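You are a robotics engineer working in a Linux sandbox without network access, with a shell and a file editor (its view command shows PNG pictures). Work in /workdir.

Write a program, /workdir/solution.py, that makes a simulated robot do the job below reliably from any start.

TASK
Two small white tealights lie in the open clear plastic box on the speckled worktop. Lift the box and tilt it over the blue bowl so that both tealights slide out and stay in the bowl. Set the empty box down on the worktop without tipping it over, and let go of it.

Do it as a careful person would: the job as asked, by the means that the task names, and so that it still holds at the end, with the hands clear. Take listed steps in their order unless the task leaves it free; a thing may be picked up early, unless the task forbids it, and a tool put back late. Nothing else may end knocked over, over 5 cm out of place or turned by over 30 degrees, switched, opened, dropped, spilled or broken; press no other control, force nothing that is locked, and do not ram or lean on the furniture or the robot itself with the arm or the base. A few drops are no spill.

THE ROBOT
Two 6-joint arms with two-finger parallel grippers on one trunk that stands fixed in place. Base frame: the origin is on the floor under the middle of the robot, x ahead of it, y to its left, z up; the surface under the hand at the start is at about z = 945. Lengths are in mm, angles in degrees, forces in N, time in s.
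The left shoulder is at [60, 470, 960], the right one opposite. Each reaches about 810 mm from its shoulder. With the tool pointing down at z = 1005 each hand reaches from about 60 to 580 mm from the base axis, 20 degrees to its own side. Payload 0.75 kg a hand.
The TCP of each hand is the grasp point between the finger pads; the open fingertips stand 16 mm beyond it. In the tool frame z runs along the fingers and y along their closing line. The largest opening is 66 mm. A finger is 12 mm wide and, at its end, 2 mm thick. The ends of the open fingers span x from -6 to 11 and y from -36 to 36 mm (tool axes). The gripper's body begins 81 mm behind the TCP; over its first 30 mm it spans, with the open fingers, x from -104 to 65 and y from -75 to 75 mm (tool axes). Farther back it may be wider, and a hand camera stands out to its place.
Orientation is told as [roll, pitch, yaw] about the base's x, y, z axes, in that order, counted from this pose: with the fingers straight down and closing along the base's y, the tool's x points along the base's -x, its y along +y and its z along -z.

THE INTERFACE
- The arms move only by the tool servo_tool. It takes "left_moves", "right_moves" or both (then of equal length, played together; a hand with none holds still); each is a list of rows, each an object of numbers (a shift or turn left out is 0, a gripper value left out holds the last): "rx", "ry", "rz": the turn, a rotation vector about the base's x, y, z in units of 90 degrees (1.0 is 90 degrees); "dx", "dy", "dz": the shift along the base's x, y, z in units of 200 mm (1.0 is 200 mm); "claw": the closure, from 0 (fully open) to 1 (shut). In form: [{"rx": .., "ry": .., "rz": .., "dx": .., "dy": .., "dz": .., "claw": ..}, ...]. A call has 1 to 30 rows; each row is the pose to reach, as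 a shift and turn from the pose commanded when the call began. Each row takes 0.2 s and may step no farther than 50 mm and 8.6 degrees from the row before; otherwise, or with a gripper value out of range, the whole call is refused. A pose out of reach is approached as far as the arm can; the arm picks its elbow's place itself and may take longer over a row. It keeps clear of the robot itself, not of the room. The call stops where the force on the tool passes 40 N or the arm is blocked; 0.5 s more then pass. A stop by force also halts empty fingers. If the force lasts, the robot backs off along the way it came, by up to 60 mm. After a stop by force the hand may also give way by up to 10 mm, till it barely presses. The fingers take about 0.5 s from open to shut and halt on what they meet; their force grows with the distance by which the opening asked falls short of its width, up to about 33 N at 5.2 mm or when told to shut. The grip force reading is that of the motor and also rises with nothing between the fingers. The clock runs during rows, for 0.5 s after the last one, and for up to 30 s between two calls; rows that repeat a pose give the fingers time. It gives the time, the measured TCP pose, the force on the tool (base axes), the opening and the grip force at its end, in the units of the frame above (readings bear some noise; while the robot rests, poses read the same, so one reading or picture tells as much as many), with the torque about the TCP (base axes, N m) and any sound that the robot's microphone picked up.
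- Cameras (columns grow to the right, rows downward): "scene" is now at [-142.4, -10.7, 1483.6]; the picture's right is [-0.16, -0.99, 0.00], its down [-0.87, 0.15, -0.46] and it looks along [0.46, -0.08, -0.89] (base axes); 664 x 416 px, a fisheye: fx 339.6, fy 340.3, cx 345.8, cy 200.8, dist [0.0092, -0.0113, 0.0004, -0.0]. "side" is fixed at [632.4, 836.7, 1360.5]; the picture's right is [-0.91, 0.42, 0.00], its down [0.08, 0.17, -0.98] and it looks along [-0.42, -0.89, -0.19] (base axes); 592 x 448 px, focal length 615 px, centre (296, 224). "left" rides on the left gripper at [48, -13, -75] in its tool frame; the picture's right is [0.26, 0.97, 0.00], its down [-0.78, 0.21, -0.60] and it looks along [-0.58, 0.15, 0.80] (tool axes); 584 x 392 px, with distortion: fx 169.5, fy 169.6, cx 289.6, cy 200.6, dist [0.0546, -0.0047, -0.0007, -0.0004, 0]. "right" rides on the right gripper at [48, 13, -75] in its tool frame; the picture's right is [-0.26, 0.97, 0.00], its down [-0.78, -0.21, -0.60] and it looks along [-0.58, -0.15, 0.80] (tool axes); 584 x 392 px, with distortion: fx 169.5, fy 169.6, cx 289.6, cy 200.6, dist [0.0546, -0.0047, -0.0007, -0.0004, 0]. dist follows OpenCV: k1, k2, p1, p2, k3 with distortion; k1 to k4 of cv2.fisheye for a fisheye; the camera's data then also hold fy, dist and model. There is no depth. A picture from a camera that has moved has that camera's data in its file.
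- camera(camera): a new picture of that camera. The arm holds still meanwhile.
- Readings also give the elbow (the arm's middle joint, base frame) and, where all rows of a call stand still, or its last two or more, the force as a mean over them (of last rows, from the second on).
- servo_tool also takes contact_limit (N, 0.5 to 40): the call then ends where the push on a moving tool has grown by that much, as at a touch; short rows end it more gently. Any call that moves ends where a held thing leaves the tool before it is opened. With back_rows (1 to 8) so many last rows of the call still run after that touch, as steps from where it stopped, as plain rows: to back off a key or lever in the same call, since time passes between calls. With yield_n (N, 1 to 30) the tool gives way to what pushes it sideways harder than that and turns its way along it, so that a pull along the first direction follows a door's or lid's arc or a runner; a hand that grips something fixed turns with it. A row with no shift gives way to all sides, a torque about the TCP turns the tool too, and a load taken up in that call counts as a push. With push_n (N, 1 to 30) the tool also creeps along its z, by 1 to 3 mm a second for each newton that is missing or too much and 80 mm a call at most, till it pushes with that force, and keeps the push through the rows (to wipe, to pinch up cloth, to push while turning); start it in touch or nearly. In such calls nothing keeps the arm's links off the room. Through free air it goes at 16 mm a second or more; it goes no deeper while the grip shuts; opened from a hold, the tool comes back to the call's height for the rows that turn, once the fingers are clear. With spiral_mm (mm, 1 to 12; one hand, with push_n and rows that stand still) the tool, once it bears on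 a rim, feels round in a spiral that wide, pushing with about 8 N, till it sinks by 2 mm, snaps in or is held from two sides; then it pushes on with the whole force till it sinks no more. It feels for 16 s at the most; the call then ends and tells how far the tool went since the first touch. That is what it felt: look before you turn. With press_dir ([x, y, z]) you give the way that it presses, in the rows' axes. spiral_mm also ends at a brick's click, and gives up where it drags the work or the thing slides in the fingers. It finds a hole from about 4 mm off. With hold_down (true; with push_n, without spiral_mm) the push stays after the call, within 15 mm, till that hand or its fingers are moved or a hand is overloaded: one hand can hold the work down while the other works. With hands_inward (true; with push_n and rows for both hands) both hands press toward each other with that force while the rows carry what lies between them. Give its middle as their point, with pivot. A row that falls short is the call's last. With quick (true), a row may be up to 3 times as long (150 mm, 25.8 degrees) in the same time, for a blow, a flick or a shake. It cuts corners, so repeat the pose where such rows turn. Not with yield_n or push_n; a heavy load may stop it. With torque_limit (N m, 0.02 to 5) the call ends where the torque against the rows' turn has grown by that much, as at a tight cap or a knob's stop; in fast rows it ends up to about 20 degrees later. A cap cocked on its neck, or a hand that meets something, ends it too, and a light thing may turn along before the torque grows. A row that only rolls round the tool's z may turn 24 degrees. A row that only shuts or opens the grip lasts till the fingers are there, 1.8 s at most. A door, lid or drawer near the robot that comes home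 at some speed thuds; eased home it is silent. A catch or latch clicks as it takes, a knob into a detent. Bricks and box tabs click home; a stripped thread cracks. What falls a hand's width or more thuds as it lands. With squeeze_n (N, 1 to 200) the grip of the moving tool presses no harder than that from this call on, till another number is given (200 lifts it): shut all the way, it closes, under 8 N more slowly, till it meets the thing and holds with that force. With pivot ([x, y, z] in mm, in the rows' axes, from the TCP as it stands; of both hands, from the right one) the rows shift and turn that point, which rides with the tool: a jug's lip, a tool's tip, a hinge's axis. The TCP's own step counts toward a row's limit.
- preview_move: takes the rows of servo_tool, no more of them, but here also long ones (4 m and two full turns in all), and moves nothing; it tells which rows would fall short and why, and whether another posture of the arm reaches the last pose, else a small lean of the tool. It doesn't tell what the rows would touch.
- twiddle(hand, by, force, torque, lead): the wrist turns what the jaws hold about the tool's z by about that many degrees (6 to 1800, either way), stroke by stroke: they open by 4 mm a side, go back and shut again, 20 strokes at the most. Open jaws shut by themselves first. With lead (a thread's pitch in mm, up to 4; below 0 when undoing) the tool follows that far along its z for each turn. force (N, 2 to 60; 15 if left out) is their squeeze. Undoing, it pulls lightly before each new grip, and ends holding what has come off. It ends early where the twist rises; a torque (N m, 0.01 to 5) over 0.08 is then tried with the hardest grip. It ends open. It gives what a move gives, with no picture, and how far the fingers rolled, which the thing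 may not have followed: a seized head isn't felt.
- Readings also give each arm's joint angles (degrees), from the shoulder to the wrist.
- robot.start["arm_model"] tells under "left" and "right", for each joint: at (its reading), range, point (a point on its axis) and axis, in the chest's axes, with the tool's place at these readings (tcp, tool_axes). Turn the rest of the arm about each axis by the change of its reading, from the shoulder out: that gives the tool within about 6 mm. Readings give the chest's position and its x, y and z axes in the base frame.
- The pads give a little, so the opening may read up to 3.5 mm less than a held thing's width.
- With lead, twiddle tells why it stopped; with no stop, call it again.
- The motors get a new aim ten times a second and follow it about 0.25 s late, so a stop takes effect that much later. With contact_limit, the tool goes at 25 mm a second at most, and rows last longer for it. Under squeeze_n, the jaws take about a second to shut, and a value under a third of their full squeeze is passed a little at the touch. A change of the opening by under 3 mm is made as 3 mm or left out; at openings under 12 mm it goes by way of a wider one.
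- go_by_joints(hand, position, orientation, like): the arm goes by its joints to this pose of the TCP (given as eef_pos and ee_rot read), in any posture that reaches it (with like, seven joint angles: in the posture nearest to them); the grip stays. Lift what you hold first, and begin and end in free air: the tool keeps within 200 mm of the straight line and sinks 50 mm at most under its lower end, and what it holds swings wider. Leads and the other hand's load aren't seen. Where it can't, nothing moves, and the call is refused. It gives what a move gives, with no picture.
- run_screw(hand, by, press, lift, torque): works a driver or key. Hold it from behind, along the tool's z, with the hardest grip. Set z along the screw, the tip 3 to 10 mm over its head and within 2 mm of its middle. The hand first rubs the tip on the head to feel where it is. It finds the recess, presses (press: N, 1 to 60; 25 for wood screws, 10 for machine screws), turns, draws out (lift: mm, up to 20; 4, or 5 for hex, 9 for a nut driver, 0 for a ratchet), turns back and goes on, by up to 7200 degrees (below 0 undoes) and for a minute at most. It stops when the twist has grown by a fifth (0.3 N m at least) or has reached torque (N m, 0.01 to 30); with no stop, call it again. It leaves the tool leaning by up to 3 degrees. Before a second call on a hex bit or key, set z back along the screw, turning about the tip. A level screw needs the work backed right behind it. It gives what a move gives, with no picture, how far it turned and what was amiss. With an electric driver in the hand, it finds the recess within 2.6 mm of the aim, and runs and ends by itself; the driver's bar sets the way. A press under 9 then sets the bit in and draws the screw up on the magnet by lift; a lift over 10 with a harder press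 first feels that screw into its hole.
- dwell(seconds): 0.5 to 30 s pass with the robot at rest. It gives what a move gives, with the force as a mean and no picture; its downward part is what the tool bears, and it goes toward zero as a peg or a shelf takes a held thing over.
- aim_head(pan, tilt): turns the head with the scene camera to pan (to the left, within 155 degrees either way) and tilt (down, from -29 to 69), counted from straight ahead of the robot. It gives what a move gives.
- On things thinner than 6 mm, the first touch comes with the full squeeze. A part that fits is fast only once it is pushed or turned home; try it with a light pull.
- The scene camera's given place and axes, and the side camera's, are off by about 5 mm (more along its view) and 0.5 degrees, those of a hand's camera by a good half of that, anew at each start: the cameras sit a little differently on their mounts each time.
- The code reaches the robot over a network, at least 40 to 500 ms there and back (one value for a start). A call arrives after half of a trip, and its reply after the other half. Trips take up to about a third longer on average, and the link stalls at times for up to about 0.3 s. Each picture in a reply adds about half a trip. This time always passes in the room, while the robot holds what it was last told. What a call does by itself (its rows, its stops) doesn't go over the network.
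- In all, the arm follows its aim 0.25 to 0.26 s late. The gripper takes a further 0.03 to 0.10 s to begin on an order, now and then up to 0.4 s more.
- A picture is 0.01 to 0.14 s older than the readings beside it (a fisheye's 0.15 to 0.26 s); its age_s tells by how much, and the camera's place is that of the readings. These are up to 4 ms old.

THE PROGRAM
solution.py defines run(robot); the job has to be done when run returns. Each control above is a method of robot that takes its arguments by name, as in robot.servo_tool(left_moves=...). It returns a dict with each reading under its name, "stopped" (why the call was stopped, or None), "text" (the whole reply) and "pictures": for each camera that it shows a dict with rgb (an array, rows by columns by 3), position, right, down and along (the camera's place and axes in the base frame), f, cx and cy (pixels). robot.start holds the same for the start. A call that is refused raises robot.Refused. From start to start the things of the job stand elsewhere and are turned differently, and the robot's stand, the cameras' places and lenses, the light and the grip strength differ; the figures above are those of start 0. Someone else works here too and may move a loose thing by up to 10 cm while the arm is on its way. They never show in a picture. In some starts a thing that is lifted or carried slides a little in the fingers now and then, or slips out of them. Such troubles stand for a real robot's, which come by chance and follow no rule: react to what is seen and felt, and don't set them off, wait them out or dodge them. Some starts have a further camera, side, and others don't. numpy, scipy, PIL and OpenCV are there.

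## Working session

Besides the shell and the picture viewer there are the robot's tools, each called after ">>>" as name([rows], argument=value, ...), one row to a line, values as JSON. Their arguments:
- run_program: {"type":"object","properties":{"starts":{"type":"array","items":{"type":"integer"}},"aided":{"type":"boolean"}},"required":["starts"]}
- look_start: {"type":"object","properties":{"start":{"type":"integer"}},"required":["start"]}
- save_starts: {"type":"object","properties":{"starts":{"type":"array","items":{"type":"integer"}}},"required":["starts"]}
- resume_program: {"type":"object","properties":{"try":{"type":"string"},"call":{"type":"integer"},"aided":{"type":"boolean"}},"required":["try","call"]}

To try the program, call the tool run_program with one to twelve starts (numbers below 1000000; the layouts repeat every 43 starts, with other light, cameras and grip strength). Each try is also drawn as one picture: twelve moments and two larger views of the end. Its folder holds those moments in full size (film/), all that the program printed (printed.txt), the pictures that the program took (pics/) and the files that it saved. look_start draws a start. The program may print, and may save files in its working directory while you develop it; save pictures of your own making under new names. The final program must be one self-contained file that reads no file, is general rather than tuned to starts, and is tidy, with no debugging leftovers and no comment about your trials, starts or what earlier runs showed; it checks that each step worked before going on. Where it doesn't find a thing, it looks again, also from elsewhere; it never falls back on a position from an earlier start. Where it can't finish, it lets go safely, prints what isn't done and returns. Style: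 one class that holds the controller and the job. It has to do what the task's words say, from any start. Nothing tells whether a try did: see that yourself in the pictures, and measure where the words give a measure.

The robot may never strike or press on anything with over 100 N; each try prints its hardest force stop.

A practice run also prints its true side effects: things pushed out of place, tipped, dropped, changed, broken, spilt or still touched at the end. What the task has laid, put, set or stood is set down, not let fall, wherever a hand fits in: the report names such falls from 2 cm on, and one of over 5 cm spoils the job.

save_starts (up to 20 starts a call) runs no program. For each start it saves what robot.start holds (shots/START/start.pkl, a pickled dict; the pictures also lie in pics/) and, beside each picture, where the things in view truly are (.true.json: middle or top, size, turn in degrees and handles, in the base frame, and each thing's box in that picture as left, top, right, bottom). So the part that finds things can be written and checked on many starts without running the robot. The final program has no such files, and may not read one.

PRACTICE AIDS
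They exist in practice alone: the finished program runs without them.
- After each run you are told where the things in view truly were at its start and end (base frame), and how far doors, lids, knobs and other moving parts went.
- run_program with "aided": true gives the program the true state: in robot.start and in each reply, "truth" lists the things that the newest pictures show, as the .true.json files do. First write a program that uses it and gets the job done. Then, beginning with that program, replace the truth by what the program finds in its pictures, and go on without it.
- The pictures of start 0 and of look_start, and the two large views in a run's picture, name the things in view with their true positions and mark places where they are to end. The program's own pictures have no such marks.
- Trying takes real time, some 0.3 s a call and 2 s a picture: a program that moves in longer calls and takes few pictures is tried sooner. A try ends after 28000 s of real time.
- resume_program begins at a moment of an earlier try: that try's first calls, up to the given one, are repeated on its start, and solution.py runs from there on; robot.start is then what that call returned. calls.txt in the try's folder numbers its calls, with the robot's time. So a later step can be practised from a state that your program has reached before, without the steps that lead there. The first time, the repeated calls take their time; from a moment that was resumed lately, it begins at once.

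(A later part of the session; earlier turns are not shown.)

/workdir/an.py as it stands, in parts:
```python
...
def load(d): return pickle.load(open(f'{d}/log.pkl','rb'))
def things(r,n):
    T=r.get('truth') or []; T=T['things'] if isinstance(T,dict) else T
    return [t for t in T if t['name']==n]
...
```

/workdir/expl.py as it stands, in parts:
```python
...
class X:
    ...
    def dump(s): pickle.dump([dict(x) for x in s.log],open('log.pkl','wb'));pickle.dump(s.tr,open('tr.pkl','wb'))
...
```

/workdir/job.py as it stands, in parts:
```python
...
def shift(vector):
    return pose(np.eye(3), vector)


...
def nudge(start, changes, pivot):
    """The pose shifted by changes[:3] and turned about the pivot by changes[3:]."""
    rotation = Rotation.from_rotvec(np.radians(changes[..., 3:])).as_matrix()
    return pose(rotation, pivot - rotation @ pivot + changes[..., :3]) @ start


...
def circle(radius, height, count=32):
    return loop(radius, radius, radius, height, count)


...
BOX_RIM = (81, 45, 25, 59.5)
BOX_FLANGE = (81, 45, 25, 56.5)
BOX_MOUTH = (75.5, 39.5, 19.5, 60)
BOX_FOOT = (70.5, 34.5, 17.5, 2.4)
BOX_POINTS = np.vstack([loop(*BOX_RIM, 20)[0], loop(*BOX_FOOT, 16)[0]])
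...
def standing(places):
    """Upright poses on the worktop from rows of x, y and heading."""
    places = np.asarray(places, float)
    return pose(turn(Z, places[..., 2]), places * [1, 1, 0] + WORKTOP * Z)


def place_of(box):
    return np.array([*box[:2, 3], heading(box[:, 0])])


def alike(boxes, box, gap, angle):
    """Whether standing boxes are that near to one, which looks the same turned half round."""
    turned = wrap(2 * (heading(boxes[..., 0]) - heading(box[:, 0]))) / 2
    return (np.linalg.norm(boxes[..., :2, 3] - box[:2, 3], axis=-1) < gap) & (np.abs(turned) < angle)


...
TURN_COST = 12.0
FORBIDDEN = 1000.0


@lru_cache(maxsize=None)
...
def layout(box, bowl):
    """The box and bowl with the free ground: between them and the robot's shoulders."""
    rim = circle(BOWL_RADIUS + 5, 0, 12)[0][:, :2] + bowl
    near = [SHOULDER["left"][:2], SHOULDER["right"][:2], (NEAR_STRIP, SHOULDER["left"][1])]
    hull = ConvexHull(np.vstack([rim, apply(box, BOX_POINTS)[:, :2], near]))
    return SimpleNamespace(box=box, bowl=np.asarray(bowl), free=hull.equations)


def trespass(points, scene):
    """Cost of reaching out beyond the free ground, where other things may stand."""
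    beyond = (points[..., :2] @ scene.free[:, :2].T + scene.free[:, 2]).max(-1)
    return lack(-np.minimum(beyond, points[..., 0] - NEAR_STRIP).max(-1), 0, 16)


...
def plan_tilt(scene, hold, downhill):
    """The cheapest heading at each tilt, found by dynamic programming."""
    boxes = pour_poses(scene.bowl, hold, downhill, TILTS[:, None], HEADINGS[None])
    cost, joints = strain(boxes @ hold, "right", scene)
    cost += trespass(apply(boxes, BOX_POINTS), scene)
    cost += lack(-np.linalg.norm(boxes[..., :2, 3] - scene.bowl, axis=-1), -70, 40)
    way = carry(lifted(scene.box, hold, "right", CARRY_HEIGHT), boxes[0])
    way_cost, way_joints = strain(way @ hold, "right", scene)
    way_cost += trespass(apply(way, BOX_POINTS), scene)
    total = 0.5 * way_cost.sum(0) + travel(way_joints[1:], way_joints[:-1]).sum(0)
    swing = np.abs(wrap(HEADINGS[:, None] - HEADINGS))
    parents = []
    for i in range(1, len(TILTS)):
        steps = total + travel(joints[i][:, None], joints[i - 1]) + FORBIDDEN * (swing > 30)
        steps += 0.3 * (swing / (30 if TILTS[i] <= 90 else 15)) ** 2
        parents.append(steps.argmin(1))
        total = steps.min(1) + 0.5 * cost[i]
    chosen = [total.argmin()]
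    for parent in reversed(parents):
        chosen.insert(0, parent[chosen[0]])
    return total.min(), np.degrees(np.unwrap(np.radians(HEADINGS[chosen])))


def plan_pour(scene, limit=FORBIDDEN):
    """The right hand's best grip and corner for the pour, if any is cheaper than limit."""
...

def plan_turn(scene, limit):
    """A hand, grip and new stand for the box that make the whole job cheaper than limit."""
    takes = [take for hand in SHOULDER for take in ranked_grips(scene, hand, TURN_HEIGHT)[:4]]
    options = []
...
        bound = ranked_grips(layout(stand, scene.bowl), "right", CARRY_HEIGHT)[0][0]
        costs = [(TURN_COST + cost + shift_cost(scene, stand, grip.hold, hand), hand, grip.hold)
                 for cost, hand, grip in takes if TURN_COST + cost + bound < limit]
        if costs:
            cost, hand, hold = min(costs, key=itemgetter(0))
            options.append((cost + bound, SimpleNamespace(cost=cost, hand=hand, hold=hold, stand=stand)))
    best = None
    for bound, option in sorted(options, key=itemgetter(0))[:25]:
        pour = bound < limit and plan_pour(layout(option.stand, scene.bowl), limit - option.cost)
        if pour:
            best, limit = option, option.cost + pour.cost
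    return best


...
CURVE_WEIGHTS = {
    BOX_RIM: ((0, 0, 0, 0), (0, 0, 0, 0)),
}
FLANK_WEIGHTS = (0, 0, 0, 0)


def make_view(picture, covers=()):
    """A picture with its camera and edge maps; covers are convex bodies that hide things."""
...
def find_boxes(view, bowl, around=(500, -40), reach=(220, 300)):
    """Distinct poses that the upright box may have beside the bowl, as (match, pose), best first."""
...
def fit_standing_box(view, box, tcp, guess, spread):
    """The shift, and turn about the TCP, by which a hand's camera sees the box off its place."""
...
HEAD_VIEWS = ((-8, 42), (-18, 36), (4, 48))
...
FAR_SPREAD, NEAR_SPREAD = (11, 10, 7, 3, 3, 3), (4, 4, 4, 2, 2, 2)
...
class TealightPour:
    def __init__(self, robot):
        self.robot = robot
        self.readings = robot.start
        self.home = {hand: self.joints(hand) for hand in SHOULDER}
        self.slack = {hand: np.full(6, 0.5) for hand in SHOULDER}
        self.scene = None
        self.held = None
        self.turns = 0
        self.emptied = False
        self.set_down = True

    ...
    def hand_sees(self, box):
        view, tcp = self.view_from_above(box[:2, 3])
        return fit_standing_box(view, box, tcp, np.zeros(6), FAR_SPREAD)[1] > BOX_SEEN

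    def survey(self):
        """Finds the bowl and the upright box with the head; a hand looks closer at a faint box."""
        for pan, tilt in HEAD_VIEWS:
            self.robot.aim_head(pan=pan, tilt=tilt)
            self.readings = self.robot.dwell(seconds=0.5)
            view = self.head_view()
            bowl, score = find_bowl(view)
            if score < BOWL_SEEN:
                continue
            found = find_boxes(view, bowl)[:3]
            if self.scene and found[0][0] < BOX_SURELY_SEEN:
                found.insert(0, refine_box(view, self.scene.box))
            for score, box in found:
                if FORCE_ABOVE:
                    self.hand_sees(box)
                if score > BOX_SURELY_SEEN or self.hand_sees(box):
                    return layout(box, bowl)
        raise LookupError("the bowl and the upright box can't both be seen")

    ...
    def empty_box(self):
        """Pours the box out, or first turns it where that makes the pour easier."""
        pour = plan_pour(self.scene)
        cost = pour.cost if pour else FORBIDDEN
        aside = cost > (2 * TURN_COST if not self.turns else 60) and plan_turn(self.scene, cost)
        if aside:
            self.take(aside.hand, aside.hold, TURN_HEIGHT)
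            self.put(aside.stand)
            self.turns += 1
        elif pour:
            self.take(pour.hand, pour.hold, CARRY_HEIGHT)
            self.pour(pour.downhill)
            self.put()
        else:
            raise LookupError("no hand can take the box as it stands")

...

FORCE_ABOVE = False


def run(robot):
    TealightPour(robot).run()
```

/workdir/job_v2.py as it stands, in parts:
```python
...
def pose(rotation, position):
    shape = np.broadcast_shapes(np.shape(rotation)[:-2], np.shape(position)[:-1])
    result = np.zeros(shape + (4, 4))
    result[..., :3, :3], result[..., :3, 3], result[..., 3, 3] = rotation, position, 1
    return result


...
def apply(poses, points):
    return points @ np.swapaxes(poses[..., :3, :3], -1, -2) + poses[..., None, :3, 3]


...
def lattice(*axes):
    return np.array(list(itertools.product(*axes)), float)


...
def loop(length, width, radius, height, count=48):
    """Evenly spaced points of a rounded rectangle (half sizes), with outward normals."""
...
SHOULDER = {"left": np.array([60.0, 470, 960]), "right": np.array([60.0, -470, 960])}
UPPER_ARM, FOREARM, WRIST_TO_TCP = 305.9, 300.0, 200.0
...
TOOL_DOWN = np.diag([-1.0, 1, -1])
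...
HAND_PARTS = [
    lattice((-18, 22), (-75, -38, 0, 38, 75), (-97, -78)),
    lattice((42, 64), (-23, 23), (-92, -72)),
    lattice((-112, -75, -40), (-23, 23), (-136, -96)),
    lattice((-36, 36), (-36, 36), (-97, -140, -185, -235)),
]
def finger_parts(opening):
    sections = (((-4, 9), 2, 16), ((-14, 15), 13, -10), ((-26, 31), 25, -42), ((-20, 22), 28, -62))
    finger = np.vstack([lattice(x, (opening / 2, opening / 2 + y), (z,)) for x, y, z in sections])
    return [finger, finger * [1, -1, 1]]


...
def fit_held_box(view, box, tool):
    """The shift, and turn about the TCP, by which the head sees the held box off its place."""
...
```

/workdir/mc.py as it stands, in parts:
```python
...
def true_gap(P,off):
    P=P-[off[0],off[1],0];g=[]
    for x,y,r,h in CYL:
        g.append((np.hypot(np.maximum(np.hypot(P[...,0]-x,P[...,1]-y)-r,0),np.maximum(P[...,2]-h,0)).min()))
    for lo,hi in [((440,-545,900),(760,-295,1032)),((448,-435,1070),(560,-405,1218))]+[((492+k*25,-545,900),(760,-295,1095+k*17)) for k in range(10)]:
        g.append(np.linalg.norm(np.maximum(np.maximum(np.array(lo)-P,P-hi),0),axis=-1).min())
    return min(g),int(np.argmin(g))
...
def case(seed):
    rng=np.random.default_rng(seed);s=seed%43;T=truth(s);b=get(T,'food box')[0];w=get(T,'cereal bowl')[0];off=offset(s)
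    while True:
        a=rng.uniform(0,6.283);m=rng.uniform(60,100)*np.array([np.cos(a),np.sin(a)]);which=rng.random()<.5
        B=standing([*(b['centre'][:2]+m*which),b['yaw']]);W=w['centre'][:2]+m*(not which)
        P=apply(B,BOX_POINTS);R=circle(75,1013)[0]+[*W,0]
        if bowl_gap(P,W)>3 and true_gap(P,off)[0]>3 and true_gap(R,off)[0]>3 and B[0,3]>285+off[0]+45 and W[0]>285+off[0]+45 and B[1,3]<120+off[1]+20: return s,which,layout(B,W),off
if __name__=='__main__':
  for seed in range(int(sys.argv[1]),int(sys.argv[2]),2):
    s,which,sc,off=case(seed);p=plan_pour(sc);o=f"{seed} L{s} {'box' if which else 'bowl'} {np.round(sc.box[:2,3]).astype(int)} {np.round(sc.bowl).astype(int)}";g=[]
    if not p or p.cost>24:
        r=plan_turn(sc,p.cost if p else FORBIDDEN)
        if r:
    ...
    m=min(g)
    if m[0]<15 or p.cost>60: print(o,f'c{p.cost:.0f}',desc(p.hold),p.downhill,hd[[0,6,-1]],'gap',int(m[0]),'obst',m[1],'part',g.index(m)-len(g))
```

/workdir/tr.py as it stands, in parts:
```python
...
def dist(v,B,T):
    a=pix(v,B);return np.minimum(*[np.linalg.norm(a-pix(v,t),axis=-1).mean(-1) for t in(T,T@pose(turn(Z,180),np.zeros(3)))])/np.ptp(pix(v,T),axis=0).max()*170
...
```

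```bash
cd /workdir && python - <<'EOF'
s=open('job.py').read()
s=s.replace('''    BOX_RIM: ((0, 0, 0, 0), (0, 0, 0, 0)),
}
FLANK_WEIGHTS = (0, 0, 0, 0)
''','''    BOX_RIM: ((0.6, 0.35, 0, 0.3), (0.35, -0.15, 0, 0.2)),
    BOX_FLANGE: ((0.4, 0.15, -0.2, 0.2), (0.75, 0.05, 0.1, 0.1)),
    BOX_MOUTH: ((-0.4, 0.05, -0.1, 0.35), (-0.6, -0.5, 0.25, 0.45)),
    BOX_FOOT: ((0.25, -0.25, -0.2, 0.1), (0.2, 0.25, -0.35, 0.25)),
}
FLANK_WEIGHTS = (0.5, 0.6, -0.3, 0.45)
''')
open('job.py','w').write(s)
EOF
cat > t34.py <<'EOF'
from tr import *
S=pickle.load(open('ds.pkl','rb'));part=int(sys.argv[1]);R=[];rng=np.random.default_rng(part)
for i in range(part,len(S),2):
    s=S[i];v=make_view(s['p'],s['covers'])
    if s['kind']=='head':
        F=find_boxes(v,s['bowl']);k=[k for k,(sc,b) in enumerate(F) if alike(b,s['box'],10,6)]
        R.append((s['name'],'head',k[0] if k else 99,F[k[0]][0] if k else 0,max(sc for sc,b in F if not alike(b,s['box'],25,15))))
    else:
        far=s['kind']=='far';sp=np.array(FAR_SPREAD if far else NEAR_SPREAD)
        for t in range(2):
            if far: B=standing(place_of(s['true'])+rng.normal(size=3)*[9,7,1.2]+[4,2,0]);g=np.zeros(6)
            else: B=s['true'];g=s['err']+rng.normal(size=6)*[3,3,3,1.3,1.3,1.3]
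            c,sc=fit_standing_box(v,B,s['tcp'],g,sp);d=dist(v,nudge(B,c,s['tcp']),s['box'])
            a=rng.uniform(0,6.3);B=shift(np.r_[np.array([np.cos(a),np.sin(a)])*(160 if t else 60),0])@B
            c2,sc2=fit_standing_box(v,B,s['tcp'],g,sp)
            R.append((s['name'],s['kind']+('' if s['full'] else '_empty'),d,sc,sc2,t,np.abs((c2-g)/sp).max()))
pickle.dump(R,open(f'r{part}.pkl','wb'))
EOF
cat > t35.py <<'EOF'
import pickle,numpy as np
R=sum((pickle.load(open(f'r{p}.pkl','rb')) for p in(0,1)),[]);P=lambda x:np.round(np.percentile(x,[0,5,50,95,100]),2).tolist()
for k in('head','far','far_empty','near','near_empty'):
    A=[r for r in R if r[1]==k]
    if not A: continue
    print(k,len(A),'rank/dist',P([r[2] for r in A]),'true',P([r[3] for r in A]))
    if k=='head': print('   false',P([r[4] for r in A]),[(r[0],r[2],round(r[3],2),round(r[4],2)) for r in A if r[2] or r[3]<1.5])
    else: print('   moved60',P([r[4] for r in A if not r[5] and r[6]<3.5] or [0]),'away160',P([r[4] for r in A if r[5] and r[6]<3.5] or [0]),[(r[0],round(r[2]),round(r[3],2)) for r in A if r[2]>3.5])
EOF
export OMP_NUM_THREADS=1; time (python t34.py 0 & python t34.py 1; wait); python t35.py
```

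```text
head 117 rank/dist [0.0, 0.0, 0.0, 0.0, 0.0] true [1.2, 1.53, 1.98, 2.25, 2.35]
   false [0.84, 0.9, 1.01, 1.14, 1.32] [('009_start117.4', 0, np.float64(1.22), np.float64(1.03)), ('009_start117.6', 0, np.float64(1.25), np.float64(0.97)), ('010_start142.5', 0, np.float64(1.44), np.float64(0.99)), ('009_start117.5', 0, np.float64(1.2), np.float64(1.03))]
far 98 rank/dist [0.19, 0.34, 0.88, 2.6, 4.5] true [1.31, 1.84, 2.34, 2.6, 2.68]
   moved60 [0.46, 0.52, 0.87, 2.27, 2.37] away160 [0.13, 0.16, 0.37, 0.94, 1.12] [('011_start195.2', 4, np.float64(1.78)), ('011_start195.2', 4, np.float64(1.86))]
far_empty 26 rank/dist [0.44, 0.46, 0.98, 7.25, 8.75] true [1.44, 1.46, 1.92, 2.14, 2.15]
   moved60 [0.82, 0.9, 1.57, 1.72, 1.73] away160 [0.14, 0.17, 0.36, 0.88, 1.11] [('011_start197.6', 9, np.float64(1.79)), ('011_start197.6', 9, np.float64(1.79))]
near 88 rank/dist [0.27, 0.37, 0.88, 3.79, 6.05] true [1.02, 1.24, 1.8, 2.16, 2.2]
   moved60 [0.2, 0.24, 0.45, 0.97, 1.04] away160 [-0.0, 0.06, 0.27, 0.86, 1.01] [('009_start124.6', 6, np.float64(1.12)), ('011_start195.4', 5, np.float64(1.64)), ('011_start195.4', 4, np.float64(1.63)), ('009_start124.3', 4, np.float64(1.52)), ('009_start124.3', 4, np.float64(1.53))]
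real	7m20.759s
user	13m37.368s
sys	0m7.014s
```

```bash
cd /workdir && cat an2.py; cat > t36.py <<'EOF'
from an import *
import job_v2
def tool_of(r,h): return pose(Rotation.from_euler("xyz", r[h + "_ee_rot"], degrees=True).as_matrix() @ TOOL_DOWN, r[h + "_eef_pos"])
def covers(r):
    C=[]
    for hand in SHOULDER:
        tool=tool_of(r,hand);ends=np.array([tool[:3,3]-WRIST_TO_TCP*tool[:3,2],r[hand+"_elbow"]])
        C.append((ends[:,None]+lattice(*[(-30,30)]*3)).reshape(-1,3));C+=[apply(tool,part) for part in HAND_PARTS+finger_parts(r[hand+"_opening"])]
    return C
def mid(B):
    P=apply(B,np.vstack([loop(*BOX_RIM,96)[0],loop(*BOX_FOOT[:3],0,96)[0]]));return (P.min(0)+P.max(0))/2
if __name__=='__main__':
  R=[]
  for d in sorted(glob.glob('runs/0*_*')):
    if not glob.glob(d+'/log.pkl') or d<'runs/008': continue
    for e in load(d):
        k=e['k']
        if k in('servo_tool','dwell','start'): last=e['r']
        if k=='camera' and e['kw']['camera']=='scene': r=e['r']
        if k=='find_bowl' and e['who'][-1]=='survey': off=np.r_[e['out'][0]-things(r,'cereal bowl')[0]['centre'][:2],0]
        if k=='fit_held_box' and things(r,'food box'):
            B,T=e['a'];t=np.array(things(r,'food box')[0]['centre'])+off;p=r['pictures']['scene']
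            c1,s1=job_v2.fit_held_box(job_v2.make_view(p,covers(last)),B,T);c2,s2=fit_held_box(make_view(p,covers(last)),B,T)
            m=lambda B:apply(B,np.array([[0,0,30.]]))[0]
            R.append([*(m(B)-t),*(m(nudge(B,c1,T[:3,3]))-t),*(m(nudge(B,c2,T[:3,3]))-t),s1,s2,np.linalg.norm(c1[3:]-c2[3:])])
  R=np.array(R);np.set_printoptions(precision=2);print(len(R));print(R.mean(0));print(R.std(0));print(np.abs(R).max(0));print(np.percentile(R[:,9:],[0,5,50,95,100],axis=0).T)
EOF
export OMP_NUM_THREADS=2; time python t36.py
```

```text
from an import *
# true box (scene frame) minus wanted, at each camera call during the pour
for d in sys.argv[1:]:
    L=load(d);o=[];off=None;f=None
    for e in L:
        k=e['k']
        if k=='camera': r=e['r'];t=things(r,'food box');tb=t[0] if t else None;cam=e['kw']['camera']
        if k=='find_bowl' and 'survey' in e['who']: off=np.r_[e['out'][0]-things(r,'cereal bowl')[0]['centre'][:2],0] if things(r,'cereal bowl') else off
        if k=='follow': f=e
        if k=='servo_tool':
            op=e['r']['right_opening']
            if e['r']['stopped'] or e['r'].get('heard'): o.append(f"!{e['r']['stopped']},{e['r'].get('heard')}")
        if k=='fit_standing_box': o.append(f"S{I(e['out'][0])}{e['out'][1]:.1f}")
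        if k=='fit_held_box': o.append(f"H{I(e['out'][0])}{e['out'][1]:.1f}")
        if k=='camera' and cam=='right' and 'pour' in e['who'] and tb:
            h=f['held'];B=shift(-h['offset'])@f['got']@np.linalg.inv(h['hold']);c=apply(B,np.array([[0,0,30.]]))[0]
            o.append(f"\n   t{np.degrees(np.arccos(B[2,2])):.0f}/{tb.get('tilt',0)} true-believed {I(tb['centre']+off-c)} low {tb.get('foot_top_z',[0])[0]-1013:.0f} op {op}")
    print(d,I(off),*o)
62
[ 0.52 -0.18 -1.85  0.49 -0.2  -2.25  0.56 -0.24 -2.14  1.16  1.05  1.53]
[4.27 3.67 4.68 3.91 2.43 2.88 3.8  2.5  2.94 0.36 0.35 1.36]
[14.07 11.56 18.77 11.29  9.08 11.69 12.38  9.21 12.6   1.84  1.97  7.38]
[[ 0.02  0.58  1.2   1.7   1.84]
 [-0.01  0.38  1.09  1.54  1.97]
 [ 0.37  0.6   1.11  4.56  7.38]]
real	2m12.940s
user	2m11.035s
sys	0m1.828s
```

```bash
cd /workdir && python - <<'EOF'
s=open('job.py').read()
s=s.replace('''def plan_turn(scene, limit):
    """A hand, grip and new stand for the box that make the whole job cheaper than limit."""
''','''def plan_turn(scene, origin, limit):
    """A hand, grip and new stand for the box that make the whole job cheaper than limit.

    The stands lie near the box or its origin, where the worktop is known to be free.
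    """
''')
s=s.replace('''    options = []
    for stand in standing(place_of(scene.box) + lattice((0, -20, -40), (0, -20), range(-60, 61, 10))):
''','''    x, y, towards = place_of(scene.box)
    xs, ys = {x, *(origin[0] - np.array([0, 20, 40]))}, {y, origin[1], origin[1] - 20}
    options = []
    for stand in standing(lattice(sorted(xs), sorted(ys), towards + np.arange(-60, 61, 10))):
''')
s=s.replace("plan_turn(self.scene, cost)","plan_turn(self.scene, self.origin, cost)")
s=s.replace("        self.scene = None\n","        self.scene = None\n        self.origin = None\n")
s=s.replace('''        pour = plan_pour(self.scene)
        cost =''','''        if self.origin is None:
            self.origin = self.scene.box[:2, 3]
        pour = plan_pour(self.scene)
        cost =''')
s=s.replace("BOWL_SEEN, BOX_SEEN, BOX_SURELY_SEEN, BOX_GLIMPSED = 0.5, 1.2, 1.55, 0.85","BOWL_SEEN, BOX_SEEN, BOX_SURELY_SEEN, BOX_GLIMPSED = 0.5, 1.15, 1.5, 0.8")
s=s.replace('''                if FORCE_ABOVE:
                    self.hand_sees(box)
''','').replace('''FORCE_ABOVE = False


''','')
s=s.replace("    cost += trespass(apply(boxes, BOX_POINTS), scene)\n","    cost += BOXW * trespass(apply(boxes, BOX_POINTS), scene)\n").replace("FORBIDDEN = 1000.0\n","FORBIDDEN = 1000.0\nBOXW = 1\n")
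open('job.py','w').write(s)
s=open('mc.py').read()
s=s.replace("return s,which,layout(B,W),off","return s,which,layout(B,W),off,np.array(b['centre'][:2])").replace("s,which,sc,off=case","s,which,sc,off,org=case").replace("plan_turn(sc,p.cost","plan_turn(sc,org,p.cost")
s=s.replace("if __name__=='__main__':\n","if __name__=='__main__':\n  import job;job.BOXW=float(sys.argv[3])\n").replace("if m[0]<15 or p.cost>60","if m[0]<10 or p.cost>60").replace("{np.round(sc.bowl).astype(int)}\"","{np.round(sc.bowl).astype(int)} bg{true_gap(circle(75,1013)[0]+[*sc.bowl,0],off)[0]:.0f}\"")
open('mc.py','w').write(s)
EOF
sed -i '/FORCE_ABOVE/d' dev.py; export OMP_NUM_THREADS=1; time (python mc.py 0 172 4 & python mc.py 1 172 4; wait)
```

```text
31 L31 bowl [567  37] [ 599 -212] bg9 turn 16 c40 S28 -25 [-170. -210. -220.] gap 0 obst 10 part -1
41 L41 box [546   8] [ 417 -190] bg53 turn 20 c6 L38 -128 [ 40. 100. 120.] gap 4 obst 0 part -4
51 L8 box [601  11] [ 502 -161] bg86 NONE
79 L36 bowl [450  30] [ 489 -204] bg16 c21 S20 -52 [170. 180. 170.] gap 3 obst 10 part -1
97 L11 bowl [372  19] [ 531 -193] bg23 c11 L45 52 [ 40. 110. 110.] gap 6 obst 11 part -1
101 L15 bowl [431  13] [ 591 -195] bg17 c20 L45 52 [ 30. 120. 120.] gap 0 obst 10 part -1
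137 L8 box [578 -18] [ 502 -161] bg86 NONE
153 L24 box [648 -30] [ 560 -200] bg25 NONE
167 L38 box [602 100] [ 620 -172] bg48 NONE
2 L2 bowl [558  40] [ 452 -121] bg120 turn 18 c76 S20 52 [ 70. 140. 160.] gap 36 obst 0 part -4
4 L4 bowl [436  34] [ 595 -213] bg7 c18 L45 52 [ 30. 120. 120.] gap 0 obst 10 part -1
10 L10 bowl [497  14] [ 644 -262] bg9 c30 L45 52 [ 20. 120. 120.] gap 0 obst 10 part -1
14 L14 bowl [397  14] [ 451 -231] bg3 c6 L38 52 [ 40. 100. 110.] gap 6 obst 8 part -1
34 L34 bowl [540 -66] [ 597 -317] bg4 c17 S20 155 [-180. -230. -240.] gap 0 obst 10 part -1
46 L3 box [542  -8] [ 402 -126] bg116 turn 20 c18 L38 -128 [ 50. 130. 130.] gap 4 obst 0 part -4
82 L39 bowl [554 -58] [ 586 -210] bg11 turn 16 c17 L45 52 [ 20. 120. 120.] gap 0 obst 10 part -1
88 L2 bowl [558  40] [ 481 -108] bg121 turn 23 c87 S20 52 [ 70. 140. 150.] gap 36 obst 0 part -4
94 L8 box [603  58] [ 502 -161] bg86 NONE
98 L12 box [551   5] [ 514 -175] bg45 turn 20 c10 L45 52 [ 40. 110. 110.] gap 4 obst 0 part -4
118 L32 box [617 -39] [ 560 -200] bg25 NONE
120 L34 box [ 578 -116] [ 503 -295] bg25 turn 23 c19 L30 52 [  0. 100. 110.] gap 4 obst 0 part -4
122 L36 bowl [450  30] [ 489 -202] bg18 c21 S20 -52 [170. 180. 170.] gap 5 obst 10 part -1
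124 L38 box [587  99] [ 620 -172] bg48 NONE
158 L29 bowl [447  -1] [ 530 -202] bg19 turn 12 c9 L45 52 [ 40. 100. 110.] gap 2 obst 12 part -1
166 L37 bowl [435  15] [ 561 -194] bg26 c13 L45 52 [ 20. 110. 110.] gap 0 obst 11 part -1
real	6m25.934s
user	10m22.398s
sys	1m13.499s
```

```bash
cd /workdir && sed -i '/^BOXW = 1$/d; s/cost += BOXW \* trespass/cost += trespass/' job.py && sed -i '/job.BOXW/d' mc.py && python -c "import job" && cat solution.py
```

```text
import sys; sys.path.insert(0,'/workdir')
from dev import run
```

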